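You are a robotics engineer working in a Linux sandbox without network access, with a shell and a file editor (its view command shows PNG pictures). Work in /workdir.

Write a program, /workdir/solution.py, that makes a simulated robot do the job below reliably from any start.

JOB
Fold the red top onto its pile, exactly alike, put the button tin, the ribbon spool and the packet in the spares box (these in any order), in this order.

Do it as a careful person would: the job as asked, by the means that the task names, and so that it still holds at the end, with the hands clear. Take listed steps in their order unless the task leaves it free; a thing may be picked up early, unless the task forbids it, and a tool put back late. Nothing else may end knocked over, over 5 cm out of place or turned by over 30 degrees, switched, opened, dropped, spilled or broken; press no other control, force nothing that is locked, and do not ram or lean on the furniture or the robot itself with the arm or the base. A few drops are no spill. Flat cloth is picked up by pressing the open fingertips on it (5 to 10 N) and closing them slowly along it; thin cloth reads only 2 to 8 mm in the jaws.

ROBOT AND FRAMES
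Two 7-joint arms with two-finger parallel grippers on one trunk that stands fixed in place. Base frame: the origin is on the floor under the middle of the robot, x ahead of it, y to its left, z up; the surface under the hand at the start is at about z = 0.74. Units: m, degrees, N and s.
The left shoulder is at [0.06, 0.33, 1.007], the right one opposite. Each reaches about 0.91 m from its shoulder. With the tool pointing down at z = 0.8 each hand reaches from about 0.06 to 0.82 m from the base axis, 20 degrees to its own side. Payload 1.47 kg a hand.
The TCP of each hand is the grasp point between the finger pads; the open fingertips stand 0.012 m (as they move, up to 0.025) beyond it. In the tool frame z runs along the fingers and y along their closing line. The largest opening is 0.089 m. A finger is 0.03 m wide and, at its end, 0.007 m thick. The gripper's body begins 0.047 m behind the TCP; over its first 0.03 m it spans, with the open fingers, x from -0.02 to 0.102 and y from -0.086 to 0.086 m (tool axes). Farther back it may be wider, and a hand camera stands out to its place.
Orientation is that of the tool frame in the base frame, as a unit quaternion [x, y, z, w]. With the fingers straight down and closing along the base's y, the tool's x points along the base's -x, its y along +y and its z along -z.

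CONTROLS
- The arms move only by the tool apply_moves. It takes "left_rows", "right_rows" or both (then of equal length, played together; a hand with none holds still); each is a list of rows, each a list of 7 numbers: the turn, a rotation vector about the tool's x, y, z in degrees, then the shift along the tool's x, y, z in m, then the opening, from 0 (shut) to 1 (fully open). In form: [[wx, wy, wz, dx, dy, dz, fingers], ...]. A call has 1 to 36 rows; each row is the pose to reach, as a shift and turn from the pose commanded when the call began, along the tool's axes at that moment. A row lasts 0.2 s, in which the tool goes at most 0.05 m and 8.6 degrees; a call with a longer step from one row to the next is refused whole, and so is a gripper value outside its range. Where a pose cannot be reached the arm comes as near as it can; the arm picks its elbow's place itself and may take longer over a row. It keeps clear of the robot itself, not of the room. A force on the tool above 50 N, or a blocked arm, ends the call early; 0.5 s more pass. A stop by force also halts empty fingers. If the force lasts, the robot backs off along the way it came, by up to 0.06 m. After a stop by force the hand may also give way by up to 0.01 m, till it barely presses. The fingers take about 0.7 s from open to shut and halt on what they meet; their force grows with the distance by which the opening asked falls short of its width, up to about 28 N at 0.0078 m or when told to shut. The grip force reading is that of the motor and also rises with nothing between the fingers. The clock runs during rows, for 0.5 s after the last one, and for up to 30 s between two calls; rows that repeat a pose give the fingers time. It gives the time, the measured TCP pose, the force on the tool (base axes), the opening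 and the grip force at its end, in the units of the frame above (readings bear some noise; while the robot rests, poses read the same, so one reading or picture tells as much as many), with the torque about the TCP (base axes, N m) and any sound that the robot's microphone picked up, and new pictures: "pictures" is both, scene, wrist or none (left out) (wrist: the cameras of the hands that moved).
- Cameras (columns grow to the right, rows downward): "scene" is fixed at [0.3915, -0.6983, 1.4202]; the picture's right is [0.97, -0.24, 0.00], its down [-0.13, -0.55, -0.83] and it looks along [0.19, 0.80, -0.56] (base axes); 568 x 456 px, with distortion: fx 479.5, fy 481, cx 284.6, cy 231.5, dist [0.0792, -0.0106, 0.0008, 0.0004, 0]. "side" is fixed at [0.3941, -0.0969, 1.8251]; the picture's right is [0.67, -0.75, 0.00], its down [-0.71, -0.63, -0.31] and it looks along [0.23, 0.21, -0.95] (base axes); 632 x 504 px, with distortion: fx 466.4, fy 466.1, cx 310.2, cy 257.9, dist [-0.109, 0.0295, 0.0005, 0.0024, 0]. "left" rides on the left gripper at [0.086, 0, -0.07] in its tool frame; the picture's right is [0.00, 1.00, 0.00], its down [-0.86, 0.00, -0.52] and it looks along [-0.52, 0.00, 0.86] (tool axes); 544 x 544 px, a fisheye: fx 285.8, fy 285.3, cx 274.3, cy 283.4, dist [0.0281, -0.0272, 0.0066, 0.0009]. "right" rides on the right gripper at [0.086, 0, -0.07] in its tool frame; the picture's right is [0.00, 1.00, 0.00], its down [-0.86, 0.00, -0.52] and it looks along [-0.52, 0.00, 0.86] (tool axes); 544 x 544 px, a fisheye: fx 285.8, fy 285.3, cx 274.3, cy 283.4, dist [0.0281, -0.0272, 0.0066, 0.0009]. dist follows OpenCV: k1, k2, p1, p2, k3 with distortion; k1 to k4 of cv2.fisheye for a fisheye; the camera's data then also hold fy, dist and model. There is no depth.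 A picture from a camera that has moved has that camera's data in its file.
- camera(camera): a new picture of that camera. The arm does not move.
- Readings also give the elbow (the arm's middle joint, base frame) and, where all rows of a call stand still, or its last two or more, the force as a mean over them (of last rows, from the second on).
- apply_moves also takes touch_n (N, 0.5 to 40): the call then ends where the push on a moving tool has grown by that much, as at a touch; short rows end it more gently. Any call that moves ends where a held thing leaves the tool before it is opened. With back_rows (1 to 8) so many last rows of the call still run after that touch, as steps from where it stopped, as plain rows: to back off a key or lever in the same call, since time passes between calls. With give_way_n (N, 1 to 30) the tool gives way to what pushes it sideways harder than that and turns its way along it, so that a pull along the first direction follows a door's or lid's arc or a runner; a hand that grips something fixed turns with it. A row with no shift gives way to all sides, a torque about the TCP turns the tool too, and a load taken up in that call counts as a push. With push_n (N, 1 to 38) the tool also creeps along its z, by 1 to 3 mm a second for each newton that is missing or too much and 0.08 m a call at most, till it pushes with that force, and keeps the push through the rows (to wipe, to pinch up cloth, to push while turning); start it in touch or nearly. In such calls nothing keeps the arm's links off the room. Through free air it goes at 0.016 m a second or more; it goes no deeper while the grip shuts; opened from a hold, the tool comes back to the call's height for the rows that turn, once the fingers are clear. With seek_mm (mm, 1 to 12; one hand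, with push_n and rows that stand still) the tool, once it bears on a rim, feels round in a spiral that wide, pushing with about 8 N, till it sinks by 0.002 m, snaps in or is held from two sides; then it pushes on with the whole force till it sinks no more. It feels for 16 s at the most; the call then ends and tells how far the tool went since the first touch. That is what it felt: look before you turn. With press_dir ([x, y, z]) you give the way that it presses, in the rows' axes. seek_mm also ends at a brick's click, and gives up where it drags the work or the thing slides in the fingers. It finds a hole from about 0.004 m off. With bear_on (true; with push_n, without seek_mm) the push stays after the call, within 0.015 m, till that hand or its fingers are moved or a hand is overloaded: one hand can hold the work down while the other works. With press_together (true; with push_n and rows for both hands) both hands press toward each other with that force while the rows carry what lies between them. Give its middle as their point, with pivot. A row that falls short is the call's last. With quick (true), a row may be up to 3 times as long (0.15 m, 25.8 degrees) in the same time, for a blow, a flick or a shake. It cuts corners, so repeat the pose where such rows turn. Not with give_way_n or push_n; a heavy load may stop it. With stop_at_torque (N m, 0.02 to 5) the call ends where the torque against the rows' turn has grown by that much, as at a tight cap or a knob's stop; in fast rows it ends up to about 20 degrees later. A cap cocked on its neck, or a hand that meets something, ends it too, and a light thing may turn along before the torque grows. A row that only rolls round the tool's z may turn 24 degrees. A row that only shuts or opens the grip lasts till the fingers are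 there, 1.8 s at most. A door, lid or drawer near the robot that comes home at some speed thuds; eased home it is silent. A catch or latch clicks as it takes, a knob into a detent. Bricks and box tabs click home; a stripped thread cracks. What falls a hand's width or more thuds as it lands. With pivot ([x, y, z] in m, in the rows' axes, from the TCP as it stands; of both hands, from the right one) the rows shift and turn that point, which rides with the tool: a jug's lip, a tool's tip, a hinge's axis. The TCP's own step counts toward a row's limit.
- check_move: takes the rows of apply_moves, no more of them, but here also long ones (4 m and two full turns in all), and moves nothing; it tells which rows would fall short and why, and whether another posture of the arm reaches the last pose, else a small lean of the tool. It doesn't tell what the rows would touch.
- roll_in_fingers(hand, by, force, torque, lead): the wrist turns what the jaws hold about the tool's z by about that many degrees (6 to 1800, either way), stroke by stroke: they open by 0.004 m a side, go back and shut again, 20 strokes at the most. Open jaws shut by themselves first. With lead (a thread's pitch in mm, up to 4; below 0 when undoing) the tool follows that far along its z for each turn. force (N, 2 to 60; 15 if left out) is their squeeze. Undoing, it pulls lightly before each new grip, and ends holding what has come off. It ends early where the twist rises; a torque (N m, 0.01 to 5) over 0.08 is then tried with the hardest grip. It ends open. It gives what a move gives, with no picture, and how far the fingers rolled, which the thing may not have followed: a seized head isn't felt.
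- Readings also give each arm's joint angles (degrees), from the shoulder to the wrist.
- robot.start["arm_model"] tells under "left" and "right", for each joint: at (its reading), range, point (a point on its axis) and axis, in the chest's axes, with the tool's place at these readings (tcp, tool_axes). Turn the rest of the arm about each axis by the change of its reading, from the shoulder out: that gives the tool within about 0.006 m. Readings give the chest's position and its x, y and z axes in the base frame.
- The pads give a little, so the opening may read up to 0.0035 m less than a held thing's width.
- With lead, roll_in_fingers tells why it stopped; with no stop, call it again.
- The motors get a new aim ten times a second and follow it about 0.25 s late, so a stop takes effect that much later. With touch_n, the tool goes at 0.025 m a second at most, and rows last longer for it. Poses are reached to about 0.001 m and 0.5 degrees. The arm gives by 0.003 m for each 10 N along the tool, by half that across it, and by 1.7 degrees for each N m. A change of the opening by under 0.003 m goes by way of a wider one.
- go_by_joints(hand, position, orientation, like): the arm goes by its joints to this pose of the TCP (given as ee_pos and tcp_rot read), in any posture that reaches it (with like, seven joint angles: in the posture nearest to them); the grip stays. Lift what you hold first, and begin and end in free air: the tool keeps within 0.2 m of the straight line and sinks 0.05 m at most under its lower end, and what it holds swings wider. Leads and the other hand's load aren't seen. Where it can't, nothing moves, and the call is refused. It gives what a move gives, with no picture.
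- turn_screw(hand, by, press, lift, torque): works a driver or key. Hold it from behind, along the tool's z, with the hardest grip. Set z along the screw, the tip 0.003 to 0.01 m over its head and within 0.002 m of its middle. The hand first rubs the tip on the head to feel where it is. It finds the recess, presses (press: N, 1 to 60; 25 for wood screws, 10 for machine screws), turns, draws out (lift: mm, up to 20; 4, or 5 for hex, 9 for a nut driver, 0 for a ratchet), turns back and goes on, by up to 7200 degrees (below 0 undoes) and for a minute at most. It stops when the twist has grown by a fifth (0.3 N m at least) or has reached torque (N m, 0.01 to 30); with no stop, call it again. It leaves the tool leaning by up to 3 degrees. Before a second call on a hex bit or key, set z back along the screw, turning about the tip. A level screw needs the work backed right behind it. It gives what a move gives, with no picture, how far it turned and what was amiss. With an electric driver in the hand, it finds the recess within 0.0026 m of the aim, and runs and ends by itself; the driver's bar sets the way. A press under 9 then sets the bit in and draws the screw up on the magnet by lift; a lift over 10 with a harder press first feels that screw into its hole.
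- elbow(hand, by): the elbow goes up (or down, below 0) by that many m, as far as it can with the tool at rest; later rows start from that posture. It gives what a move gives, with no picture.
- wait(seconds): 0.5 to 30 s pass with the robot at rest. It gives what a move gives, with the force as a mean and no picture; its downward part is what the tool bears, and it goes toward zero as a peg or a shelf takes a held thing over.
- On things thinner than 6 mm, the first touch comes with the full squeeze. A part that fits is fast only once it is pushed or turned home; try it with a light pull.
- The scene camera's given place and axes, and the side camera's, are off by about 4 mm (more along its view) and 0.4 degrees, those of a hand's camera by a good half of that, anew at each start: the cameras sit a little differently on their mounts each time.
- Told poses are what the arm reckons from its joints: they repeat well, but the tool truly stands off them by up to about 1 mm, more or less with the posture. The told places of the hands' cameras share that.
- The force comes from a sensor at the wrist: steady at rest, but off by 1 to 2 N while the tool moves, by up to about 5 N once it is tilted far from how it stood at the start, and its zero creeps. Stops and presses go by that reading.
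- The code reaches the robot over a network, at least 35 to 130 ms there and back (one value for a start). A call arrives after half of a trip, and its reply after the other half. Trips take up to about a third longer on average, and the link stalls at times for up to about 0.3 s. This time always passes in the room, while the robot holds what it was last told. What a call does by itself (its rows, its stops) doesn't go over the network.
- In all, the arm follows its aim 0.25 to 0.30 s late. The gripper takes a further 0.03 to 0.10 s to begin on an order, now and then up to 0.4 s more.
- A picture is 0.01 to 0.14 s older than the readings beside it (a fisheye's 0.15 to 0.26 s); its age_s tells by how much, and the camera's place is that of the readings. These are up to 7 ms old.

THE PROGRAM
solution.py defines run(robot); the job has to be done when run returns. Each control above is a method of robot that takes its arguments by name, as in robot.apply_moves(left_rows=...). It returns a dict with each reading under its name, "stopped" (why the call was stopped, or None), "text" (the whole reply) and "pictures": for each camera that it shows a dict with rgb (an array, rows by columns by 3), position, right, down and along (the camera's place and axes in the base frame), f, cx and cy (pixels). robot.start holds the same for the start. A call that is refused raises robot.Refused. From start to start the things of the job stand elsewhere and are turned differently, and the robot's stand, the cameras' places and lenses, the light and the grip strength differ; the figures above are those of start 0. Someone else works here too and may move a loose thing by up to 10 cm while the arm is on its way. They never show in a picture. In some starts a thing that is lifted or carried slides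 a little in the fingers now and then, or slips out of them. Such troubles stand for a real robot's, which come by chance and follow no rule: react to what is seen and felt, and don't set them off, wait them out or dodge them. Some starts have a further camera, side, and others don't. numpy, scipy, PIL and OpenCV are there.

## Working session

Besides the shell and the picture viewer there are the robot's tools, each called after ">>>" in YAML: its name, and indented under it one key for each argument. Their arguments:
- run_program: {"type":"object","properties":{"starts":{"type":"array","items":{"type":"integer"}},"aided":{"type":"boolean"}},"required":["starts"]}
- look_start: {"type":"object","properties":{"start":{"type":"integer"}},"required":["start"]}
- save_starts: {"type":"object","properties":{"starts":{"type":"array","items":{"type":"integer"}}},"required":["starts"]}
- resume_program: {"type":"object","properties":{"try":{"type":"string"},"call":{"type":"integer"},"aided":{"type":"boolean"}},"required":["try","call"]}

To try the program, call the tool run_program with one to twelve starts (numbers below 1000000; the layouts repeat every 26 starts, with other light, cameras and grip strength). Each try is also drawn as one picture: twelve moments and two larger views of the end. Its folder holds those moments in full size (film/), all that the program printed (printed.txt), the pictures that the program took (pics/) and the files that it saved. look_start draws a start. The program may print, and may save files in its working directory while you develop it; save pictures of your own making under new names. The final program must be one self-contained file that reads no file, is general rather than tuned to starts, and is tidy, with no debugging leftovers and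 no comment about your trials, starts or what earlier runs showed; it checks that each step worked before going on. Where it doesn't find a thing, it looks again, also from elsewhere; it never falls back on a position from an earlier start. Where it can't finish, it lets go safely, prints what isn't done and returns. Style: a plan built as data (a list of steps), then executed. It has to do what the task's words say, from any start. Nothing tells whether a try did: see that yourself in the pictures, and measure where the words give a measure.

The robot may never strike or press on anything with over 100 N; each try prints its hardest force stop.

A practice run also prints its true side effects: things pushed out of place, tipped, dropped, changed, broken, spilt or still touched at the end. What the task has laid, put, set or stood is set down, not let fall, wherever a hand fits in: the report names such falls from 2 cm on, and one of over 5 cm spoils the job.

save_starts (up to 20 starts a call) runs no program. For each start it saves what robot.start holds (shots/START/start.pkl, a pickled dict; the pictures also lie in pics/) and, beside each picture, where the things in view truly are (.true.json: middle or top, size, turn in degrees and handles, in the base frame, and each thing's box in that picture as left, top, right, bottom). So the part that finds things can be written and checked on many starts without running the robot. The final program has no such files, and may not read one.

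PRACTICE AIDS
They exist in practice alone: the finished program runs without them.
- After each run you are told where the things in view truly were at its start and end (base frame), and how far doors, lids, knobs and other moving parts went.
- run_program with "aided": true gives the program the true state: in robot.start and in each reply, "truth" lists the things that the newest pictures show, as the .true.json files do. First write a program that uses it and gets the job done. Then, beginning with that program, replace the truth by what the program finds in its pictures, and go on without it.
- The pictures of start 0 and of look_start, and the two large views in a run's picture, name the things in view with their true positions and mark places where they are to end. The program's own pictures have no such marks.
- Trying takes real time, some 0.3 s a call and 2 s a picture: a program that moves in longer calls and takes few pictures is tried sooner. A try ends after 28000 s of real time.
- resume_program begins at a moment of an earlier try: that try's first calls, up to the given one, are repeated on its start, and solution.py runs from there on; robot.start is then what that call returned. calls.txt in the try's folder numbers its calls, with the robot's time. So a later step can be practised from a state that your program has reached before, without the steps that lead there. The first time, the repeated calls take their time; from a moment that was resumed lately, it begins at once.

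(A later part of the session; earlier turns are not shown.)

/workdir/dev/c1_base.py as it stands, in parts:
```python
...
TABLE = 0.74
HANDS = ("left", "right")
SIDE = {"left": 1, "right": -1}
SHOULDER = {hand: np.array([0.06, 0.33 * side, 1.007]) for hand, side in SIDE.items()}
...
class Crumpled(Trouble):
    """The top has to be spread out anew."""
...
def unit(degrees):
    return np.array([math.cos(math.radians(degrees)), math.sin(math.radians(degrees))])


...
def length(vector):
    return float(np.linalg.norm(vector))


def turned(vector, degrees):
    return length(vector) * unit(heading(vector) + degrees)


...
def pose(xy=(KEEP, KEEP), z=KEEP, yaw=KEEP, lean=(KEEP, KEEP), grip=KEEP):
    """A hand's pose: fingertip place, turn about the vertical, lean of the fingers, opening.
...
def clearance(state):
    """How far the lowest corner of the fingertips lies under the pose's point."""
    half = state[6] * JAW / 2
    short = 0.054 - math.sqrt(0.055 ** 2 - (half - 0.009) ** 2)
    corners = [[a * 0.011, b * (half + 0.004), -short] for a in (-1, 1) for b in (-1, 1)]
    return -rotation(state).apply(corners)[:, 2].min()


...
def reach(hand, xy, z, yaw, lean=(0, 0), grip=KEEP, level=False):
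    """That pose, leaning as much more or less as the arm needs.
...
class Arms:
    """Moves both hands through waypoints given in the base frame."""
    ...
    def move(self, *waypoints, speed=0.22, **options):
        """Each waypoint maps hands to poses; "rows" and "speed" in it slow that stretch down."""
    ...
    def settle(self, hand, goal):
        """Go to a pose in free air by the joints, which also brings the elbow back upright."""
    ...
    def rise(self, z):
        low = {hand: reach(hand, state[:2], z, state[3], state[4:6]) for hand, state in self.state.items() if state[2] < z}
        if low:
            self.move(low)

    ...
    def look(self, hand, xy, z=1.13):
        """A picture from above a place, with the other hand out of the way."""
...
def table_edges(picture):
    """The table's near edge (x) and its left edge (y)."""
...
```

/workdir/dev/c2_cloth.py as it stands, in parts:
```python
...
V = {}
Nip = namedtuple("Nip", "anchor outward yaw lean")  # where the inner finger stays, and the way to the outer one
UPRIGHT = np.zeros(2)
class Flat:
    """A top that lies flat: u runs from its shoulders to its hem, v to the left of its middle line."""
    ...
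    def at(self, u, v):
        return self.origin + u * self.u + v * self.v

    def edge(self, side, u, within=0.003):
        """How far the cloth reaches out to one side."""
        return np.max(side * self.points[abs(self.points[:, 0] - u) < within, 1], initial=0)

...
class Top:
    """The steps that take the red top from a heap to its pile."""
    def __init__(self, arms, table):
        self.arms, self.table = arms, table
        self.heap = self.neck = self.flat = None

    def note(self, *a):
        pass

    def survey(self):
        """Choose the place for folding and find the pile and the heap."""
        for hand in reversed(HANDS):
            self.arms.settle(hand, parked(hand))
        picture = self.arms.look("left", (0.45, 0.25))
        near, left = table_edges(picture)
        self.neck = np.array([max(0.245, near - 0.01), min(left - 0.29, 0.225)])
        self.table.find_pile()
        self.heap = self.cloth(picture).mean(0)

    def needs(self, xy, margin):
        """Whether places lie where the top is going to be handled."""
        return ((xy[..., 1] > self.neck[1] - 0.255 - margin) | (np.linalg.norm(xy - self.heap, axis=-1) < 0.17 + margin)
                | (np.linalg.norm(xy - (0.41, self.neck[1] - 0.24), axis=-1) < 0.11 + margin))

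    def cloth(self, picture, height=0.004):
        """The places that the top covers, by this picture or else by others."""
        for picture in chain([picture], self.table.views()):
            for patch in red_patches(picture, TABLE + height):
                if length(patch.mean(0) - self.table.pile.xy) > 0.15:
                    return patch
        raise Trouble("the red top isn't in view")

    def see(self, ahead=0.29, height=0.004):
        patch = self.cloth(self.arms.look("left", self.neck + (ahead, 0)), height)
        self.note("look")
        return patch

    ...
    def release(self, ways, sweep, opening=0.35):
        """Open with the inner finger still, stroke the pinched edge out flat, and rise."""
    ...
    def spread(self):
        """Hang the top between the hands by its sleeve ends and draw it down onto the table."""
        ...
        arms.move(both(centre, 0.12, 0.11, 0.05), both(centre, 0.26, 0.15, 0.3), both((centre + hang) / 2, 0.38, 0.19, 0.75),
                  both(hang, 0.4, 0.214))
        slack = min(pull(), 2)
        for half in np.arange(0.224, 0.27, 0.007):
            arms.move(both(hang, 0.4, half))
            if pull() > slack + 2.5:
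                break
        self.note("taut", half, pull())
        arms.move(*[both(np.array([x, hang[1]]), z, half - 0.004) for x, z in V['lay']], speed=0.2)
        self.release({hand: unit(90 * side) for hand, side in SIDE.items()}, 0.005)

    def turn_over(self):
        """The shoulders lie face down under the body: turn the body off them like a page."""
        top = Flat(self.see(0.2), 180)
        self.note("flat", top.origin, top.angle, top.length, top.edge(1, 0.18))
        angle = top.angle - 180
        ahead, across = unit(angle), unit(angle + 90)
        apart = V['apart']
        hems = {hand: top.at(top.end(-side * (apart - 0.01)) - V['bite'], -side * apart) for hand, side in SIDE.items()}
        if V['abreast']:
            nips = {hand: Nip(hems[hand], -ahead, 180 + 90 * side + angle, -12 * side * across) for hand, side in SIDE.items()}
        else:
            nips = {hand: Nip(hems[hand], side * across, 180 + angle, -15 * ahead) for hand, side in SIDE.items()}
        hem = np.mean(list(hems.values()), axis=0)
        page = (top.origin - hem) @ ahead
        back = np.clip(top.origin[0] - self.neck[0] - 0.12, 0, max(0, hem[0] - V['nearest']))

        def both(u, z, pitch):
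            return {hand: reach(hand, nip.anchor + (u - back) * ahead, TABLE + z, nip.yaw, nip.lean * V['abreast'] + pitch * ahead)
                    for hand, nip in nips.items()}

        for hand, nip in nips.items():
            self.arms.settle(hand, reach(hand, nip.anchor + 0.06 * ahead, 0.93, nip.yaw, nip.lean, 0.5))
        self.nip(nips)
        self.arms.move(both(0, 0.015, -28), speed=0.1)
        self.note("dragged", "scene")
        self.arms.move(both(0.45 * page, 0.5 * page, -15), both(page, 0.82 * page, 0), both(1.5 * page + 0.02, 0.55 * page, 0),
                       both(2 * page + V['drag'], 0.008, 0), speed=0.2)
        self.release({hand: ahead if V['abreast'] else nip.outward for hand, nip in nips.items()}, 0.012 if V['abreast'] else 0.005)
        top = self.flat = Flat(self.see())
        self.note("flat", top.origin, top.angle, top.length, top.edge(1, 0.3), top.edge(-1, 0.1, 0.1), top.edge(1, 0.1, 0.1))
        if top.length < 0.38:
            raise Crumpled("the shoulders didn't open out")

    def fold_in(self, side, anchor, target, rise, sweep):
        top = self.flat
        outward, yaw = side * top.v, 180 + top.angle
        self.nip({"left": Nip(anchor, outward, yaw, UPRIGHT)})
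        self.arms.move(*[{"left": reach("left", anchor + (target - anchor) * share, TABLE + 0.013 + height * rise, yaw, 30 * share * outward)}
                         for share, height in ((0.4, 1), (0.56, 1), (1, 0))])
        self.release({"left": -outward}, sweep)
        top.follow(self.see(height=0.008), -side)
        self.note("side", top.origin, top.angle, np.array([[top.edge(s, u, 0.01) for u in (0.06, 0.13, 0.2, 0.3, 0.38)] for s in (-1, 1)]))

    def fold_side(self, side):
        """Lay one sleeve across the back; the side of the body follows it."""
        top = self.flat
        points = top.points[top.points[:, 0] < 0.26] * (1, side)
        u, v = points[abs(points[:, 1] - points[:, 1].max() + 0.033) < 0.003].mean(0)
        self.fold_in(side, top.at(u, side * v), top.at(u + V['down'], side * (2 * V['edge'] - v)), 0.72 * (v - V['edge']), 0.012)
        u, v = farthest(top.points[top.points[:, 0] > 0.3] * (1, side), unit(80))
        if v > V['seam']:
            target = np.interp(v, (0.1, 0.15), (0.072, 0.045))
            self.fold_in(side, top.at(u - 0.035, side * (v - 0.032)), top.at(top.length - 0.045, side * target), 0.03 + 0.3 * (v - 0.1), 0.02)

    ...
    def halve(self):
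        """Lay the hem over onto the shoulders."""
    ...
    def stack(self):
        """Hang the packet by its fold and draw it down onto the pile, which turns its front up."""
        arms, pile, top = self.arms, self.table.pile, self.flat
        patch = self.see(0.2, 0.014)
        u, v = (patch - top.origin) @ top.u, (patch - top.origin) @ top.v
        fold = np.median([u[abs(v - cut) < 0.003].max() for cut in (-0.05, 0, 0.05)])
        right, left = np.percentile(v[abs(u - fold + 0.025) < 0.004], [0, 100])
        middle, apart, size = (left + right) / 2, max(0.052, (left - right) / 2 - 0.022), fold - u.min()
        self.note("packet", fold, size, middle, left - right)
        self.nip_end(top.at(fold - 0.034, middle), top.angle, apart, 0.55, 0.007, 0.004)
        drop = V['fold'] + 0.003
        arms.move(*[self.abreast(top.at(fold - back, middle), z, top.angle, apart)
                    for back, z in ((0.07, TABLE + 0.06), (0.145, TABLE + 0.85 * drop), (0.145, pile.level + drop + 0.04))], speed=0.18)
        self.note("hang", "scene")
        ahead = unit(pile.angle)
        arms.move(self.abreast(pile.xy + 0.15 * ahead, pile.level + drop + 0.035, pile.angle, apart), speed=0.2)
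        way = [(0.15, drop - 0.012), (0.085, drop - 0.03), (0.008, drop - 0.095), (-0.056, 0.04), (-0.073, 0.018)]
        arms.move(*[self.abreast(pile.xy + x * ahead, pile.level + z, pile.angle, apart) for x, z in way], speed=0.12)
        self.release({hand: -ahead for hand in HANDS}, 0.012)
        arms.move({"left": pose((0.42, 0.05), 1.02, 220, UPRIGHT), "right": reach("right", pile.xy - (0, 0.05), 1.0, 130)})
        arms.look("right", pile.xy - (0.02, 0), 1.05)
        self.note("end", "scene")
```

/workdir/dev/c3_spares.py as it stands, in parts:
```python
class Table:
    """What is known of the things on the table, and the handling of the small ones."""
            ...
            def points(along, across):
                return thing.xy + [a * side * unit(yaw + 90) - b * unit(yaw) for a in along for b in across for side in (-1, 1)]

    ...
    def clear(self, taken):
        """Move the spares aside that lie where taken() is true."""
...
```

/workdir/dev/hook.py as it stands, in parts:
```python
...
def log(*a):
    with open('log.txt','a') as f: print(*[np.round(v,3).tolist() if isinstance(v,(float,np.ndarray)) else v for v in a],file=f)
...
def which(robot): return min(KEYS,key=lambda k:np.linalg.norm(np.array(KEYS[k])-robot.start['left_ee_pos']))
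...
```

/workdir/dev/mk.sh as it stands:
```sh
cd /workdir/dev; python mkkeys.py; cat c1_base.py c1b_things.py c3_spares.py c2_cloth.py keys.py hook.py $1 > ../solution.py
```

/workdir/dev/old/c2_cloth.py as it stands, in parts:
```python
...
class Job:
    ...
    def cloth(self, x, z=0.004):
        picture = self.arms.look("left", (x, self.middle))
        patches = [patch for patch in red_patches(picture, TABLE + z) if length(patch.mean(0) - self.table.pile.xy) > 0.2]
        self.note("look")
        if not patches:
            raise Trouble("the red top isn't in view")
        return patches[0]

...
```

View /workdir/dev/b.png

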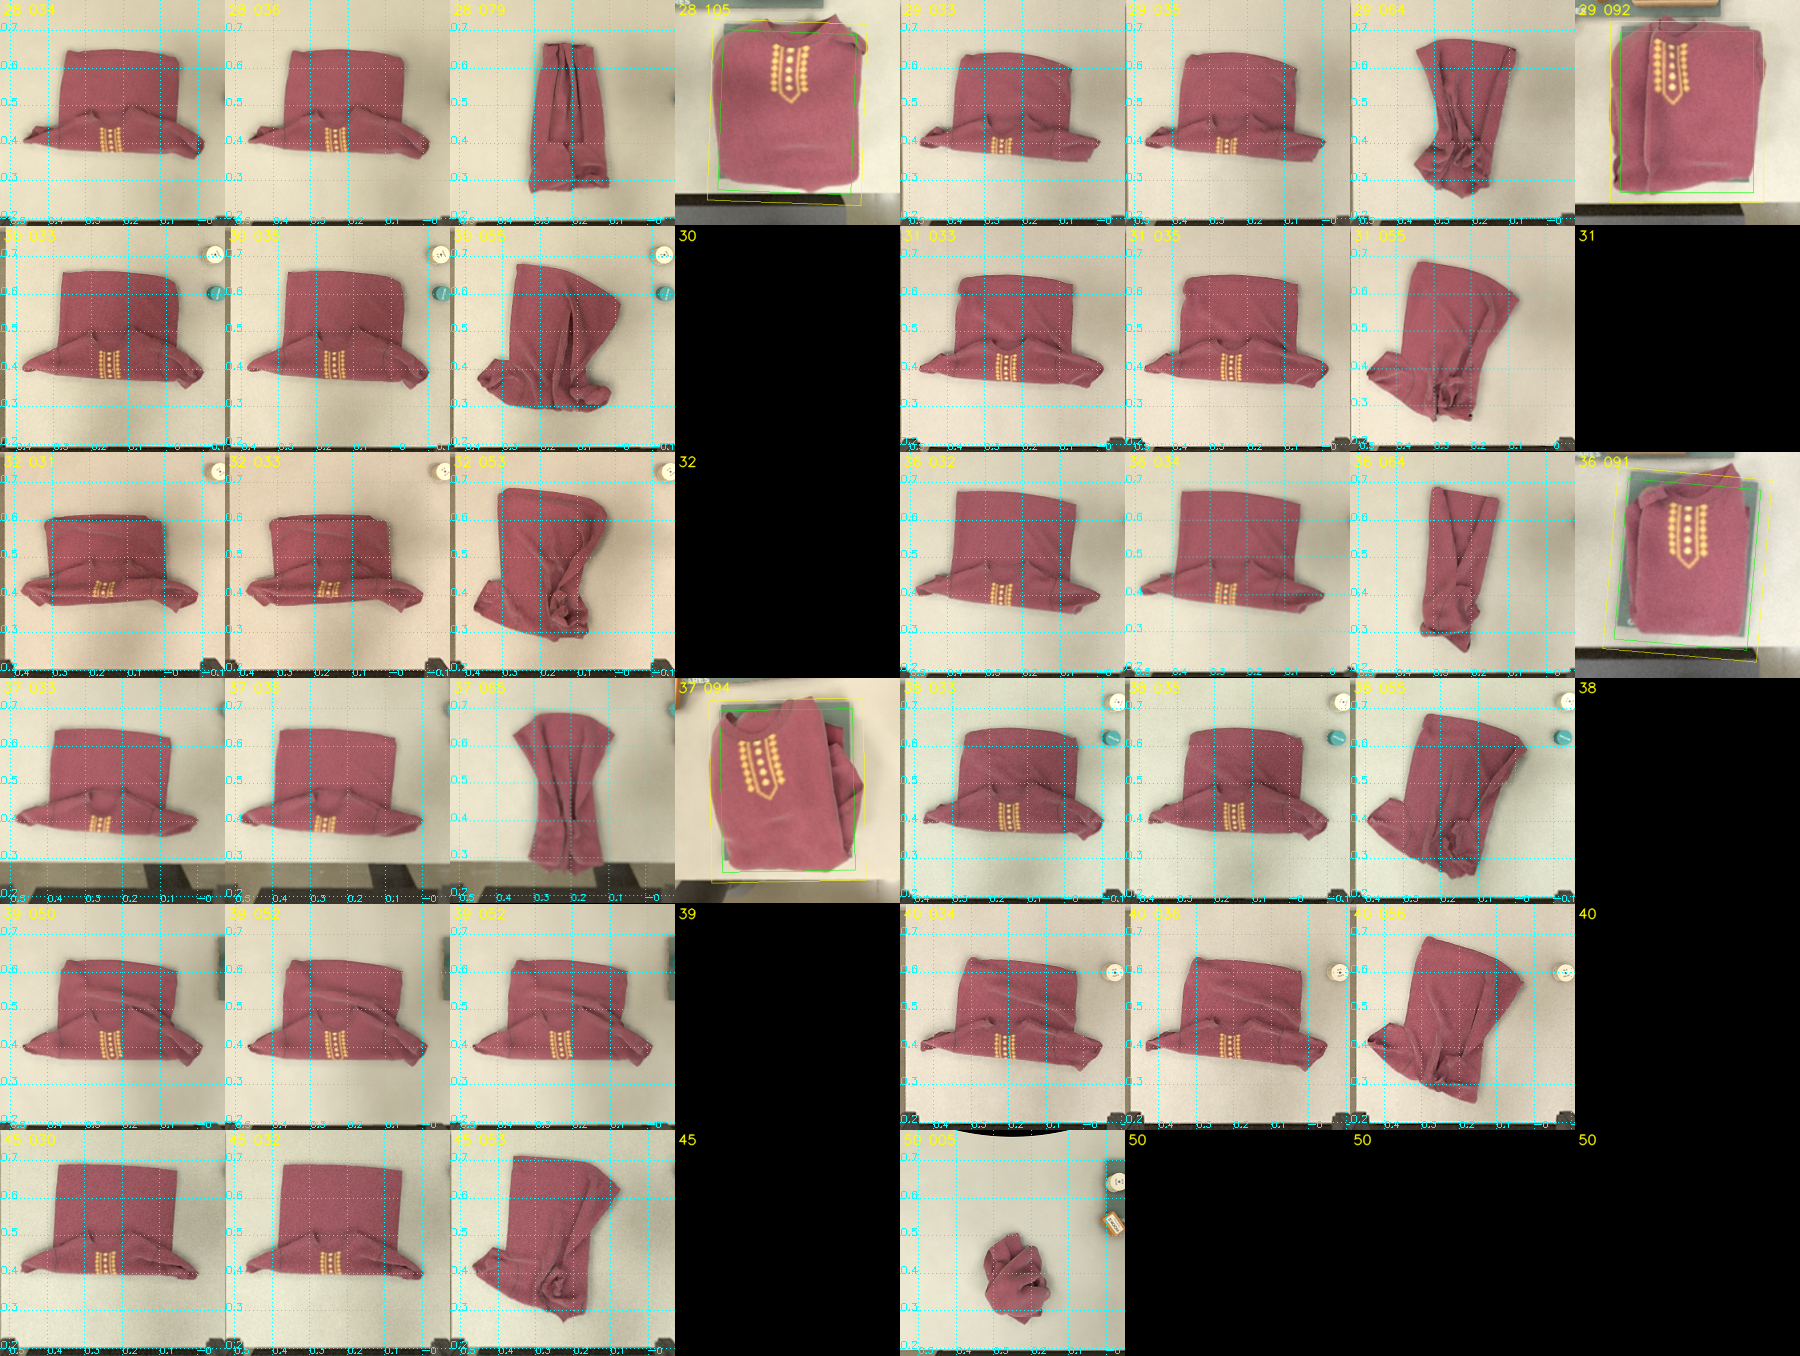

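```bash
cd /workdir/dev; cp c2_cloth.py old/c2_v3.py; mv e15.py old/; python - <<'E'
import re
s=open('c2_cloth.py').read()
a=s.index('    def turn_over'); b=s.index('    def fold_in')
s=s[:a]+'''    def turn_over(self):
        """The shoulders lie face down under the body: turn the body off them like a page."""
        top = Flat(self.see(0.42), 180)
        self.note("flat", top.origin, top.angle, top.length, top.edge(1, 0.18))
        angle = top.angle - 180
        ahead, across = unit(angle), unit(angle + 90)
        apart, mode = V['apart'], V['mode']
        hems = {hand: top.at(top.end(-side * (apart - 0.01)) - V['bite'], -side * apart) for hand, side in SIDE.items()}
        if mode == 'abreast':
            nips = {hand: Nip(hems[hand], -ahead, 180 + 90 * side + angle, -12 * side * across) for hand, side in SIDE.items()}
        elif mode == 'across':
            nips = {hand: Nip(hems[hand], side * across, 180 + angle, -15 * ahead) for hand, side in SIDE.items()}
        else:
            nips = {hand: Nip(hems[hand], unit(angle + 135 * side), 180 + angle + 45 * side, -15 * unit(angle + 45 * side)) for hand, side in SIDE.items()}
        hem = np.mean(list(hems.values()), axis=0)
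        page = (top.origin - hem) @ ahead
        end = 2 * page + V['drag']
        while length(hems["right"] + end * ahead - SHOULDER["right"][:2]) > 0.845:
            end -= 0.005

        def both(u, z, share):
            return {hand: reach(hand, nip.anchor + u * ahead + share * V['widen'] * SIDE[hand] * across, TABLE + z, nip.yaw + share * V['yaw'] * SIDE[hand], nip.lean * (1 - share))
                    for hand, nip in nips.items()}

        for hand, nip in nips.items():
            self.arms.settle(hand, reach(hand, nip.anchor + 0.06 * ahead, 0.93, nip.yaw, nip.lean, 0.5))
        self.nip(nips, least=0.001)
        self.arms.move(both(0.1 * page, 0.2 * page, 0), both(0.45 * page, 0.62 * page, 0.2), both(page, 0.82 * page, 0.5), both(0.5 * (page + end) + 0.02, 0.55 * page, 0.8),
                       both(end, V['low'], 1), speed=0.2)
        self.release({hand: unit(angle + V['way'] * side) for hand, side in SIDE.items()}, V['sweep'])

    def draw_near(self):
        """Press the fingertips on both shoulders and slide the top to the place for folding."""
        arms, top = self.arms, Flat(self.see(0.58))
        self.note("flat", top.origin, top.angle, top.length)
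        v, opening = V['press'], 0.9
        goal = np.array([max(self.near + 0.01, 0.685 - top.length), self.middle])
        starts = {hand: top.points[abs(top.points[:, 1] - side * v) < 0.003, 0].min() + V['pbite'] for hand, side in SIDE.items()}

        def both(neck, angle, rise):
            states = {hand: reach(hand, neck + turned((starts[hand], side * v), angle), TABLE + 0.004, 180 + angle - 25 * side, grip=opening, level=True)
                      for hand, side in SIDE.items()}
            return {hand: state + pose((0, 0), clearance(state) + rise, 0, UPRIGHT, 0) for hand, state in states.items()}

        arms.move(both(top.origin, top.angle, 0.12), both(top.origin, top.angle, 0.016), {**both(top.origin, top.angle, 0), "rows": 2})
        arms.move({**both(top.origin, top.angle, 0), "rows": 3}, both(goal, 0, 0), speed=V['pspeed'], push_n=V['push'])
        self.note("drawn")
        arms.rise(0.9)
        top = self.flat = Flat(self.see())
        self.note("flat", top.origin, top.angle, top.length, top.edge(1, 0.3), top.edge(-1, 0.1, 0.1), top.edge(1, 0.1, 0.1))
        if top.length < 0.32:
            raise Crumpled("the shoulders didn't open out")

'''+s[b:]
s=s.replace('''        near, left = table_edges(picture)
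        self.neck = np.array([max(0.245, near - 0.01), min(left - 0.29, 0.225)])
''','''        self.near, left = table_edges(picture)
        self.middle = min(left - 0.29, 0.225)
''').replace('self.heap = self.neck = self.flat','self.heap = self.near = self.middle = self.flat').replace('self.neck[1]','self.middle')
s=s.replace('''    def see(self, ahead=0.29, height=0.004):
        patch = self.cloth(self.arms.look("left", self.neck + (ahead, 0)), height)''','''    def see(self, x=0.53, height=0.004):
        patch = self.cloth(self.arms.look("left", np.array([x, self.middle])), height)''').replace('self.see(0.2, 0.014)','self.see(0.45, 0.014)')
s=s.replace('''both(np.array([x, hang[1]]), z, half - 0.004) for x, z in V['lay']], speed=0.2)
        self.release({hand: unit(90 * side) for hand, side in SIDE.items()}, 0.005)''','''both(np.array([self.near + x, hang[1]]), z, half - 0.004) for x, z in V['lay']], speed=0.2)
        self.release({hand: unit(90 * side) for hand, side in SIDE.items()}, V['lsweep'])''')
s=s.replace("top.points[top.points[:, 0] > 0.3] * (1, side)","top.points[top.points[:, 0] > top.length - 0.1] * (1, side)")
open('c2_cloth.py','w').write(s)
E
cat > e16.py <<'E'

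def LAY(x0,drag=0.0): return [(x0-0.02,0.36),(x0-0.02,0.32),(x0+0.06,0.25),(x0+0.19,0.11),(x0+0.265+drag,0.035),(x0+0.29+drag,0.008)]
V.update(hang=0.42,edge=0.085,down=0.0,seam=0.1,fold=0.2,gather=0.064,lay=LAY(0.01,0.01),lsweep=0.025,press=0.105,pbite=0.022,pspeed=0.1,push=4,
  mode='across',apart=0.125,bite=0.016,drag=-0.03,widen=0,yaw=0,low=0.008,way=90,sweep=0.005)
AB=dict(mode='abreast',bite=0.028,drag=0.03,way=0,sweep=0.04)
DI=dict(mode='diag',bite=0.028,apart=0.128,drag=0.03,way=45,sweep=0.03)
VAR={28:{},29:dict(bite=0.006,widen=0.006,lsweep=0.04),30:dict(AB),31:dict(yaw=-90,way=0,drag=0.03,sweep=0.02,push=6),32:dict(AB,bite=0.018,press=0.12),36:dict(DI,press=0.14),45:dict(DI,yaw=-90,lsweep=0.015),38:dict(AB,yaw=-90,way=90,apart=0.135,sweep=0.02),
 40:dict(DI,yaw=90,push=3),37:{},41:dict(yaw=90,way=0,drag=0.03,sweep=0.02,pspeed=0.15),33:dict(AB,apart=0.1,bite=0.022,low=0.03,sweep=0.02)}
def main(robot):
    s=which(robot); V.update(VAR[s]); log(s,VAR[s])
    A=Arms(robot); T=Table(A); J=Top(A,T)
    J.survey()
    if s in(50,): T.clear(J.needs)
    try:
        J.spread(); J.turn_over(); J.draw_near(); J.fold_side(-1); J.fold_side(1); J.halve(); J.stack()
    except Exception:
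        log(traceback.format_exc()[-300:]); A.move({h:pose(grip=0.5) for h in HANDS}); A.rise(1.0)
E
sh mk.sh e16.py; P=../runs/020_start29/pics; ls $P | tr '\n' ' '; Q=../runs/018_start28/pics; ls $Q | grep left.png | tr '\n' ' '
```

```text
000_left.json 000_left.png 000_right.json 000_right.png 000_scene.json 000_scene.png 000_side.json 000_side.png 005_left.json 005_left.png 007_right.json 007_right.png 010_right.json 010_right.png 012_left.json 012_left.png 029_left.json 029_left.png 037_scene.json 037_scene.png 043_left.json 043_left.png 000_left.png 005_left.png 010_left.png 017_left.png 034_left.png 036_left.png 047_left.png 056_left.png 065_left.png 079_left.png 091_left.png 
```

```bash
cd /workdir/dev; P=../runs/020_start29/pics; Q=../runs/018_start28/pics; NOSP=1 python fake.py 36 $P/010_right.png $P/005_left.png $P/012_left.png $P/029_left.png $P/043_left.png $Q/047_left.png $Q/056_left.png $Q/056_left.png $Q/065_left.png $Q/079_left.png $Q/091_left.png | cut -c1-220
```

```text
36 {'mode': 'diag', 'bite': 0.028, 'apart': 0.128, 'drag': 0.03, 'way': 45, 'sweep': 0.03, 'press': 0.14}
[pile] 12/0 [0.352, -0.354] 0.0 [0.256, 0.216] 0.74 0.919
[shut] 20/0 l:[0.331,0.008,0.747] y166 l[19,-5] Fz0 w4.5 j0 r:[0.483,0.096,0.747] y129 l[-13,16] Fz0 w4.5 j0
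[taut] 30/0 l:[0.42,0.491,1.14] y60 l[0,0] Fz0 w4.5 j0 r:[0.42,-0.041,1.14] y220 l[0,0] Fz0 w4.5 j0 0.266 0.0
[release] 35/0 l:[0.5,0.487,0.748] y60 l[0,0] Fz0 w4.5 j0 r:[0.5,-0.037,0.748] y220 l[0,0] Fz0 w4.5 j0
[look] 42/0
[flat] 42/0 [0.532, 0.225] 182.885 0.307 0.156
[shut] 52/0 l:[0.251,0.339,0.746] y228 l[-10,-11] Fz0 w4.5 j0 r:[0.26,0.083,0.746] y138 l[-11,10] Fz0 w4.5 j0
[release] 57/0 l:[0.769,0.365,0.748] y228 l[2,0] Fz0 w4.5 j0 r:[0.778,0.109,0.748] y138 l[32,20] Fz0 w4.5 j0
[look] 63/0
[flat] 63/0 [0.443, 0.236] -1.505 0.364
[drawn] 70/0
[look] 74/0
[flat] 74/0 [0.278, 0.216] -1.845 0.4 0.15 0.222 0.245
[shut] 79/0 l:[0.36,0.025,0.743] y178 l[0,0] Fz0 w4.5 j0
[release] 81/0 l:[0.367,0.231,0.753] y178 l[-1,-30] Fz0 w4.5 j0
[look] 87/0
[side] 87/0 [0.28, 0.231] -4.163 [[0.065, 0.074, 0.086, 0.099, 0.104], [0.237, 0.204, 0.154, 0.15, 0.138]]
[shut] 92/0 l:[0.608,0.134,0.743] y176 l[0,0] Fz0 w4.5 j0
[release] 93/0 l:[0.621,0.137,0.753] y176 l[-2,-30] Fz0 w4.5 j0
[look] 98/1
[side] 98/1 [0.28, 0.231] -4.163 [[0.065, 0.074, 0.086, 0.099, 0.104], [0.237, 0.204, 0.154, 0.15, 0.138]]
[shut] 104/1 l:[0.378,0.428,0.743] y176 l[0,0] Fz0 w4.5 j0
[release] 106/1 l:[0.361,0.191,0.753] y176 l[2,30] Fz0 w4.5 j0
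[look] 112/1
[side] 112/1 [0.276, 0.194] 2.666 [[0.084, 0.084, 0.088, 0.1, 0.107], [0.109, 0.111, 0.108, 0.105, 0.105]]
[shut] 117/1 l:[0.613,0.282,0.743] y183 l[0,0] Fz0 w4.5 j0
[release] 118/1 l:[0.62,0.279,0.753] y183 l[-1,30] Fz0 w4.5 j0
[look] 123/1
[side] 123/1 [0.275, 0.143] 17.371 [[0.053, 0.072, 0.087, 0.098, 0.094], [0.158, 0.133, 0.111, 0.067, 0.023]]
[shut] 135/1 l:[0.622,0.268,0.747] y287 l[4,-11] Fz0 w4.5 j0 r:[0.654,0.184,0.749] y67 l[10,24] Fz0 w4.5 j0
[release] 139/1 l:[0.301,0.206,0.766] y287 l[4,-11] Fz0 w4.5 j0 r:[0.332,0.106,0.766] y107 l[-4,11] Fz0 w4.5 j0
[look] 146/1
[packet] 146/1 0.205 0.222 0.029 0.18
[shut] 157/1 l:[0.409,0.287,0.748] y287 l[4,-11] Fz0 w4.5 j0 r:[0.45,0.157,0.748] y107 l[-4,11] Fz0 w4.5 j0
[hang] 159/1 l:[0.303,0.254,0.983] y287 l[4,-11] Fz0 w4.5 j0 r:[0.344,0.124,0.983] y107 l[-4,11] Fz0 w4.5 j0 scene
[release] 166/1 l:[0.279,-0.286,0.758] y270 l[0,-12] Fz0 w4.5 j0 r:[0.279,-0.422,0.758] y90 l[0,12] Fz0 w4.5 j0
[end] 173/1 scene
```

>>> run_program:
  starts: [28,29,30,31,32,33,36,37,38,40,41,45]
  aided: true

```text
start 28: the program ran to its end; ended at 184 s after 89 calls; force stops 0; side effects: none; picture: runs/021_start28/film.png
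truly, at the start (base frame, m): red top middle [0.399, 0.162, 0.772], its own corners (two of the hem, then the upper outer ends) [[0.384, 0.084, 0.741], [0.393, 0.156, 0.741], [0.506, 0.186, 0.741], [0.311, 0.128, 0.741]], the middle of its top edge [0.441, 0.238, 0.745], 20% lying open; button tin middle [0.512, -0.096, 0.756], turned 56.0 degrees; spares box top [0.61, -0.34, 0.753], turned -90.0 degrees; ribbon spool middle [0.675, -0.186, 0.761], turned -38.0 degrees; packet middle [0.596, -0.166, 0.759], turned -106.0 degrees; folded red top middle [0.353, -0.352, 0.801], turned -92.0 degrees; folded red top middle [0.359, -0.347, 0.78], turned -90.0 degrees; folded red top middle [0.353, -0.356, 0.759], turned -93.0 degrees; order board middle [0.353, -0.351, 0.744], turned -92.0 degrees
truly, at the end (base frame, m): red top middle [0.34, -0.351, 0.822], its own corners (two of the hem, then the upper outer ends) [[0.445, -0.276, 0.818], [0.433, -0.459, 0.796], [0.346, -0.322, 0.828], [0.378, -0.381, 0.833]], the middle of its top edge [0.453, -0.342, 0.813], 31% lying open; button tin middle [0.512, -0.096, 0.756], turned 56.0 degrees; spares box top [0.61, -0.34, 0.753], turned -90.0 degrees; ribbon spool middle [0.675, -0.186, 0.761], turned -38.0 degrees; packet middle [0.596, -0.166, 0.759], turned -106.0 degrees; folded red top middle [0.353, -0.352, 0.801], turned -92.0 degrees; folded red top middle [0.359, -0.347, 0.78], turned -90.0 degrees; folded red top middle [0.353, -0.356, 0.759], turned -93.0 degrees; order board middle [0.353, -0.351, 0.744], turned -92.0 degrees; spares box middle [0.61, -0.34, 0.766], turned -90.0 degrees; spares board middle [0.61, -0.26, 0.744], turned -90.0 degrees

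start 29: the program ran to its end; ended at 179 s after 88 calls; force stops 0; side effects: none; picture: runs/021_start29/film.png
truly, at the start (base frame, m): red top middle [0.403, 0.052, 0.772], its own corners (two of the hem, then the upper outer ends) [[0.409, -0.027, 0.741], [0.399, 0.045, 0.741], [0.5, 0.103, 0.741], [0.327, -0.005, 0.741]], the middle of its top edge [0.423, 0.136, 0.745], 21% lying open; button tin middle [0.667, -0.219, 0.759], turned -37.0 degrees; spares box top [0.61, -0.34, 0.753], turned -90.0 degrees; ribbon spool middle [0.515, -0.117, 0.758], turned 86.0 degrees; packet middle [0.58, -0.212, 0.759], turned -164.0 degrees; folded red top middle [0.368, -0.356, 0.801], turned -90.0 degrees; folded red top middle [0.375, -0.351, 0.78], turned -89.0 degrees; folded red top middle [0.368, -0.359, 0.759], turned -92.0 degrees; order board middle [0.368, -0.356, 0.744], turned -90.0 degrees
truly, at the end (base frame, m): red top middle [0.364, -0.351, 0.82], its own corners (two of the hem, then the upper outer ends) [[0.411, -0.226, 0.77], [0.459, -0.436, 0.815], [0.386, -0.36, 0.827], [0.441, -0.316, 0.821]], the middle of its top edge [0.482, -0.388, 0.812], 33% lying open; button tin middle [0.667, -0.219, 0.759], turned -37.0 degrees; spares box top [0.61, -0.34, 0.753], turned -90.0 degrees; ribbon spool middle [0.515, -0.117, 0.758], turned 86.0 degrees; packet middle [0.58, -0.212, 0.759], turned -164.0 degrees; folded red top middle [0.368, -0.356, 0.801], turned -90.0 degrees; folded red top middle [0.375, -0.351, 0.78], turned -89.0 degrees; folded red top middle [0.368, -0.359, 0.759], turned -92.0 degrees; order board middle [0.368, -0.356, 0.744], turned -90.0 degrees; spares box middle [0.61, -0.34, 0.766],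 turned -90.0 degrees; spares board middle [0.61, -0.26, 0.744], turned -90.0 degrees

start 30: the program ran to its end; ended at 185 s after 83 calls; force stops 0; side effects: none; picture: runs/021_start30/film.png
truly, at the start (base frame, m): red top middle [0.48, -0.005, 0.772], its own corners (two of the hem, then the upper outer ends) [[0.484, -0.084, 0.741], [0.476, -0.012, 0.741], [0.578, 0.044, 0.741], [0.403, -0.06, 0.741]], the middle of its top edge [0.502, 0.079, 0.745], 21% lying open; button tin middle [0.6, -0.132, 0.75], turned -13.0 degrees; spares box top [0.655, -0.413, 0.753], turned 175.0 degrees; ribbon spool middle [0.701, -0.123, 0.752], turned -156.0 degrees; packet middle [0.667, -0.253, 0.759], turned 128.0 degrees; folded red top middle [0.365, -0.411, 0.801], turned -88.0 degrees; folded red top middle [0.373, -0.404, 0.78], turned -87.0 degrees; folded red top middle [0.367, -0.412, 0.759], turned -90.0 degrees; order board middle [0.365, -0.41, 0.744], turned -88.0 degrees; spares board middle [0.61, -0.36, 0.744], turned -90.0 degrees; spares box middle [0.655, -0.413, 0.766], turned 175.0 degrees
truly, at the end (base frame, m): red top middle [0.36, -0.402, 0.824], its own corners (two of the hem, then the upper outer ends) [[0.462, -0.347, 0.814], [0.44, -0.501, 0.827], [0.382, -0.384, 0.82], [0.388, -0.424, 0.827]], the middle of its top edge [0.478, -0.367, 0.81], 30% lying open; button tin middle [0.6, -0.132, 0.75], turned -13.0 degrees; spares box top [0.655, -0.413, 0.753], turned 175.0 degrees; ribbon spool middle [0.701, -0.123, 0.752], turned -156.0 degrees; packet middle [0.667, -0.253, 0.759], turned 128.0 degrees; folded red top middle [0.365, -0.411, 0.801], turned -88.0 degrees; folded red top middle [0.373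, -0.404, 0.78], turned -87.0 degrees; folded red top middle [0.367, -0.412, 0.759], turned -90.0 degrees; order board middle [0.365, -0.41, 0.744], turned -88.0 degrees; spares board middle [0.61, -0.36, 0.744], turned -90.0 degrees; spares box middle [0.655, -0.413, 0.766], turned 175.0 degrees

start 31: the program ran to its end; ended at 114 s after 55 calls; force stops 0; side effects: none; picture: runs/021_start31/film.png
truly, at the start (base frame, m): red top middle [0.401, 0.075, 0.772], its own corners (two of the hem, then the upper outer ends) [[0.414, -0.003, 0.741], [0.398, 0.068, 0.741], [0.495, 0.134, 0.741], [0.33, 0.013, 0.741]], the middle of its top edge [0.416, 0.161, 0.745], 21% lying open; button tin middle [0.549, -0.124, 0.758], turned -154.0 degrees; spares box top [0.628, -0.364, 0.753], turned -84.0 degrees; ribbon spool middle [0.599, -0.239, 0.761], turned -65.0 degrees; packet middle [0.743, -0.17, 0.75], turned 86.0 degrees; folded red top middle [0.351, -0.345, 0.801], turned -91.0 degrees; folded red top middle [0.357, -0.34, 0.78], turned -90.0 degrees; folded red top middle [0.351, -0.348, 0.759], turned -93.0 degrees; order board middle [0.351, -0.344, 0.744], turned -91.0 degrees; spares board middle [0.621, -0.285, 0.744], turned -84.0 degrees; spares box middle [0.628, -0.364, 0.766], turned -84.0 degrees
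truly, at the end (base frame, m): red top middle [0.539, 0.275, 0.748], its own corners (two of the hem, then the upper outer ends) [[0.672, 0.382, 0.756], [0.71, 0.197, 0.757], [0.477, 0.276, 0.749], [0.458, 0.457, 0.754]], the middle of its top edge [0.344, 0.254, 0.742], 60% lying open; button tin middle [0.549, -0.124, 0.758], turned -154.0 degrees; spares box top [0.628, -0.364, 0.753], turned -84.0 degrees; ribbon spool middle [0.599, -0.239, 0.761], turned -65.0 degrees; packet middle [0.743, -0.17, 0.75], turned 86.0 degrees; folded red top middle [0.351, -0.345, 0.801], turned -91.0 degrees; folded red top middle [0.357, -0.34, 0.78], turned -90.0 degrees; folded red top middle [0.351, -0.348, 0.759], turned -93.0 degrees; order board middle [0.351, -0.344, 0.744], turned -91.0 degrees; spares box middle [0.628, -0.364, 0.766], turned -84.0 degrees; spares board middle [0.621, -0.285, 0.744], turned -84.0 degrees

start 32: the program ran to its end; ended at 193 s after 91 calls; force stops 0; side effects: none; picture: runs/021_start32/film.png
truly, at the start (base frame, m): red top middle [0.425, 0.044, 0.772], its own corners (two of the hem, then the upper outer ends) [[0.419, -0.035, 0.741], [0.421, 0.038, 0.741], [0.529, 0.08, 0.741], [0.342, 0.0, 0.741]], the middle of its top edge [0.458, 0.124, 0.745], 21% lying open; button tin middle [0.618, -0.281, 0.759], turned 31.0 degrees; spares box top [0.661, -0.4, 0.753], turned 88.0 degrees; ribbon spool middle [0.723, -0.142, 0.752], turned 128.0 degrees; packet middle [0.76, -0.267, 0.75], turned 53.0 degrees; folded red top middle [0.356, -0.426, 0.801], turned -89.0 degrees; folded red top middle [0.364, -0.419, 0.78], turned -88.0 degrees; folded red top middle [0.356, -0.428, 0.759], turned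 -90.0 degrees; order board middle [0.355, -0.425, 0.744], turned -89.0 degrees
truly, at the end (base frame, m): red top middle [0.343, -0.439, 0.826], its own corners (two of the hem, then the upper outer ends) [[0.43, -0.39, 0.813], [0.406, -0.483, 0.819], [0.363, -0.418, 0.835], [0.386, -0.466, 0.832]], the middle of its top edge [0.467, -0.453, 0.813], 29% lying open; button tin middle [0.618, -0.281, 0.759], turned 31.0 degrees; spares box top [0.661, -0.4, 0.753], turned 88.0 degrees; ribbon spool middle [0.723, -0.142, 0.752], turned 128.0 degrees; packet middle [0.76, -0.267, 0.75], turned 53.0 degrees; folded red top middle [0.355, -0.426, 0.801], turned -89.0 degrees; folded red top middle [0.363, -0.419, 0.78], turned -88.0 degrees; folded red top middle [0.356, -0.428, 0.759], turned -90.0 degrees; order board middle [0.355, -0.425, 0.744], turned -89.0 degrees; spares board middle [0.61, -0.36, 0.744], turned -90.0 degrees

start 33: the program ran to its end; ended at 83 s after 39 calls; force stops 0; side effects: none; picture: runs/021_start33/film.png
truly, at the start (base frame, m): red top middle [0.421, 0.094, 0.772], its own corners (two of the hem, then the upper outer ends) [[0.414, 0.015, 0.741], [0.417, 0.088, 0.741], [0.526, 0.128, 0.741], [0.337, 0.052, 0.741]], the middle of its top edge [0.456, 0.174, 0.745], 20% lying open; button tin middle [0.76, -0.208, 0.75], turned 102.0 degrees; spares box top [0.618, -0.347, 0.753], turned -89.0 degrees; ribbon spool middle [0.594, -0.159, 0.761], turned 117.0 degrees; packet middle [0.764, 0.033, 0.75], turned -21.0 degrees; folded red top middle [0.356, -0.349, 0.801], turned -95.0 degrees; folded red top middle [0.362, -0.347, 0.78], turned -94.0 degrees
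truly, at the end (base frame, m): red top middle [0.484, 0.227, 0.745], its own corners (two of the hem, then the upper outer ends) [[0.659, 0.404, 0.756], [0.711, 0.123, 0.77], [0.411, -0.004, 0.747], [0.399, 0.436, 0.741]], the middle of its top edge [0.321, 0.221, 0.742], 84% lying open; button tin middle [0.76, -0.208, 0.75], turned 102.0 degrees; spares box top [0.618, -0.347, 0.753], turned -89.0 degrees; ribbon spool middle [0.594, -0.159, 0.761], turned 117.0 degrees; packet middle [0.764, 0.033, 0.75], turned -21.0 degrees

start 36: the program ran to its end; ended at 77 s after 38 calls; force stops 0; side effects: none; picture: runs/021_start36/film.png
truly, at the start (base frame, m): red top middle [0.393, 0.054, 0.772], its own corners (two of the hem, then the upper outer ends) [[0.41, -0.023, 0.741], [0.391, 0.047, 0.741], [0.483, 0.119, 0.741], [0.326, -0.012, 0.741]], the middle of its top edge [0.402, 0.141, 0.745], 21% lying open; button tin middle [0.755, -0.261, 0.75], turned 8.0 degrees; spares box top [0.604, -0.26, 0.753], turned 179.0 degrees; ribbon spool middle [0.753, -0.165, 0.752], turned -160.0 degrees; packet middle [0.58, -0.105, 0.759], turned -120.0 degrees; folded red top middle [0.357, -0.333, 0.801], turned -95.0 degrees; folded red top middle [0.363, -0.331, 0.78], turned -94.0 degrees; folded red top middle [0.356, -0.339, 0.759], turned -97.0 degrees; order board middle [0.357, -0.332, 0.744], turned -95.0 degrees
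truly, at the end (base frame, m): red top middle [0.532, 0.231, 0.746], its own corners (two of the hem, then the upper outer ends) [[0.646, 0.382, 0.75], [0.647, 0.1, 0.745], [0.443, 0.01, 0.75], [0.44, 0.458, 0.763]], the middle of its top edge [0.447, 0.229, 0.742], 70% lying open; button tin middle [0.755, -0.261, 0.75], turned 8.0 degrees; spares box top [0.604, -0.26, 0.753], turned 179.0 degrees; ribbon spool middle [0.753, -0.165, 0.752], turned -160.0 degrees; packet middle [0.58, -0.105, 0.759], turned -120.0 degrees

start 37: the program ran to its end; ended at 78 s after 37 calls; force stops 0; side effects: none; picture: runs/021_start37/film.png
truly, at the start (base frame, m): red top middle [0.49, 0.163, 0.772], its own corners (two of the hem, then the upper outer ends) [[0.486, 0.084, 0.741], [0.486, 0.157, 0.741], [0.594, 0.201, 0.741], [0.407, 0.117, 0.741]], the middle of its top edge [0.522, 0.244, 0.745], 20% lying open; button tin middle [0.698, -0.075, 0.757], turned -163.0 degrees; spares box top [0.74, -0.318, 0.753], turned -84.0 degrees; ribbon spool middle [0.752, -0.17, 0.761], turned 153.0 degrees; packet middle [0.625, -0.097, 0.757], turned 168.0 degrees
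truly, at the end (base frame, m): red top middle [0.558, 0.23, 0.748], its own corners (two of the hem, then the upper outer ends) [[0.646, 0.375, 0.748], [0.641, 0.093, 0.749], [0.469, 0.026, 0.75], [0.475, 0.456, 0.741]], the middle of its top edge [0.436, 0.226, 0.742], 59% lying open; button tin middle [0.698, -0.075, 0.757], turned -163.0 degrees; spares box top [0.74, -0.318, 0.753], turned -84.0 degrees; ribbon spool middle [0.752, -0.17, 0.761], turned 153.0 degrees; packet middle [0.625, -0.1, 0.757], turned 171.0 degrees

start 38: the program ran to its end; ended at 82 s after 37 calls; force stops 0; side effects: none; picture: runs/021_start38/film.png
truly, at the start (base frame, m): red top middle [0.397, -0.05, 0.772], its own corners (two of the hem, then the upper outer ends) [[0.397, -0.13, 0.741], [0.393, -0.057, 0.741], [0.498, -0.007, 0.741], [0.317, -0.101, 0.741]], the middle of its top edge [0.424, 0.032, 0.745], 20% lying open; button tin middle [0.62, -0.125, 0.75], turned 67.0 degrees; spares box top [0.615, -0.456, 0.753], turned -98.0 degrees; ribbon spool middle [0.713, -0.136, 0.752], turned 157.0 degrees; packet middle [0.663, -0.331, 0.759], turned -99.0 degrees; folded red top middle [0.354, -0.428, 0.801], turned -91.0 degrees; folded red top middle [0.361, -0.423, 0.78], turned -90.0 degrees; folded red top middle [0.354, -0.431, 0.759], turned -92.0 degrees; order board middle [0.354, -0.427, 0.744], turned -91.0 degrees
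truly, at the end (base frame, m): red top middle [0.495, 0.136, 0.745], its own corners (two of the hem, then the upper outer ends) [[0.655, 0.289, 0.749], [0.675, -0.023, 0.761], [0.444, -0.059, 0.748], [0.386, 0.364, 0.761]], the middle of its top edge [0.32, 0.143, 0.743], 82% lying open; button tin middle [0.62, -0.125, 0.75], turned 67.0 degrees; spares box top [0.615, -0.456, 0.753], turned -98.0 degrees; ribbon spool middle [0.713, -0.136, 0.752], turned 157.0 degrees; packet middle [0.663, -0.331, 0.759], turned -99.0 degrees

start 40: the program ran to its end; ended at 176 s after 82 calls; force stops 0; side effects: none; picture: runs/021_start40/film.png
truly, at the start (base frame, m): red top middle [0.418, 0.098, 0.772], its own corners (two of the hem, then the upper outer ends) [[0.413, 0.019, 0.741], [0.414, 0.092, 0.741], [0.522, 0.135, 0.741], [0.335, 0.053, 0.741]], the middle of its top edge [0.45, 0.179, 0.745], 21% lying open; button tin middle [0.569, -0.209, 0.759], turned 163.0 degrees; spares box top [0.631, -0.403, 0.753], turned -89.0 degrees; ribbon spool middle [0.597, -0.077, 0.752], turned 104.0 degrees; packet middle [0.759, -0.215, 0.75], turned 28.0 degrees; folded red top middle [0.36, -0.397, 0.801], turned -85.0 degrees; folded red top middle [0.367, -0.387, 0.78], turned -84.0 degrees; folded red top middle [0.362, -0.395, 0.759], turned -86.0 degrees; order board middle [0.36, -0.396, 0.744], turned -85.0 degrees; spares board middle [0.629, -0.323, 0.744], turned -89.0 degrees; spares box middle [0.631, -0.403, 0.766], turned -89.0 degrees
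truly, at the end (base frame, m): red top middle [0.348, -0.387, 0.823], its own corners (two of the hem, then the upper outer ends) [[0.439, -0.319, 0.815], [0.444, -0.471, 0.827], [0.362, -0.349, 0.827], [0.377, -0.415, 0.82]], the middle of its top edge [0.467, -0.347, 0.812], 31% lying open; button tin middle [0.569, -0.209, 0.759], turned 163.0 degrees; spares box top [0.631, -0.403, 0.753], turned -89.0 degrees; ribbon spool middle [0.597, -0.077, 0.752], turned 104.0 degrees; packet middle [0.759, -0.215, 0.75], turned 28.0 degrees; folded red top middle [0.36, -0.397, 0.801], turned -85.0 degrees; folded red top middle [0.367, -0.387, 0.78], turned -84.0 degrees; folded red top middle [0.362, -0.395, 0.759], turned -86.0 degrees; order board middle [0.359, -0.396, 0.744], turned -85.0 degrees; spares box middle [0.631, -0.403, 0.766], turned -89.0 degrees; spares board middle [0.629, -0.323, 0.744], turned -89.0 degrees

start 41: the program ran to its end; ended at 79 s after 37 calls; force stops 0; side effects: none; picture: runs/021_start41/film.png
truly, at the start (base frame, m): red top middle [0.424, -0.046, 0.772], its own corners (two of the hem, then the upper outer ends) [[0.436, -0.124, 0.741], [0.421, -0.053, 0.741], [0.518, 0.012, 0.741], [0.353, -0.107, 0.741]], the middle of its top edge [0.439, 0.039, 0.745], 21% lying open; button tin middle [0.762, -0.271, 0.755], turned 85.0 degrees; spares box top [0.66, -0.44, 0.753], turned -90.0 degrees; ribbon spool middle [0.731, -0.153, 0.752], turned 163.0 degrees; packet middle [0.612, -0.211, 0.759], turned 99.0 degrees; folded red top middle [0.407, -0.38, 0.801], turned -96.0 degrees; folded red top middle [0.413, -0.379, 0.78], turned -95.0 degrees; folded red top middle [0.407, -0.387, 0.759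], turned -97.0 degrees; order board middle [0.407, -0.379, 0.744], turned -96.0 degrees
truly, at the end (base frame, m): red top middle [0.497, 0.141, 0.744], its own corners (two of the hem, then the upper outer ends) [[0.672, 0.248, 0.775], [0.667, 0.029, 0.772], [0.403, -0.077, 0.751], [0.417, 0.369, 0.757]], the middle of its top edge [0.305, 0.146, 0.742], 85% lying open; button tin middle [0.762, -0.271, 0.755], turned 85.0 degrees; spares box top [0.66, -0.44, 0.753], turned -90.0 degrees; ribbon spool middle [0.731, -0.153, 0.752], turned 163.0 degrees; packet middle [0.612, -0.211, 0.759], turned 99.0 degrees

start 45: the program ran to its end; ended at 190 s after 89 calls; force stops 0; side effects: none; picture: runs/021_start45/film.png
truly, at the start (base frame, m): red top middle [0.398, 0.151, 0.772], its own corners (two of the hem, then the upper outer ends) [[0.375, 0.075, 0.741], [0.392, 0.146, 0.741], [0.508, 0.164, 0.741], [0.307, 0.126, 0.741]], the middle of its top edge [0.448, 0.222, 0.745], 20% lying open; button tin middle [0.665, -0.097, 0.759], turned -19.0 degrees; spares box top [0.612, -0.332, 0.753], turned -91.0 degrees; ribbon spool middle [0.763, -0.2, 0.752], turned -177.0 degrees; packet middle [0.648, -0.211, 0.759], turned -152.0 degrees; folded red top middle [0.366, -0.332, 0.801], turned -87.0 degrees; folded red top middle [0.373, -0.324, 0.78], turned -86.0 degrees; folded red top middle [0.368, -0.333, 0.759], turned -89.0 degrees
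truly, at the end (base frame, m): red top middle [0.354, -0.323, 0.82], its own corners (two of the hem, then the upper outer ends) [[0.447, -0.218, 0.789], [0.412, -0.432, 0.779], [0.344, -0.289, 0.829], [0.377, -0.359, 0.834]], the middle of its top edge [0.485, -0.291, 0.802], 33% lying open; button tin middle [0.665, -0.097, 0.759], turned -19.0 degrees; spares box top [0.612, -0.332, 0.753], turned -91.0 degrees; ribbon spool middle [0.763, -0.2, 0.752], turned -177.0 degrees; packet middle [0.648, -0.211, 0.759], turned -152.0 degrees; folded red top middle [0.365, -0.332, 0.801], turned -87.0 degrees; folded red top middle [0.373, -0.324, 0.78], turned -86.0 degrees; folded red top middle [0.368, -0.333, 0.759], turned -89.0 degrees; order board middle [0.365, -0.331, 0.744], turned -88.0 degrees; spares box middle [0.612, -0.332, 0.766], turned -91.0 degrees; spares board middle [0.613, -0.252, 0.744], turned -91.0 degrees
```

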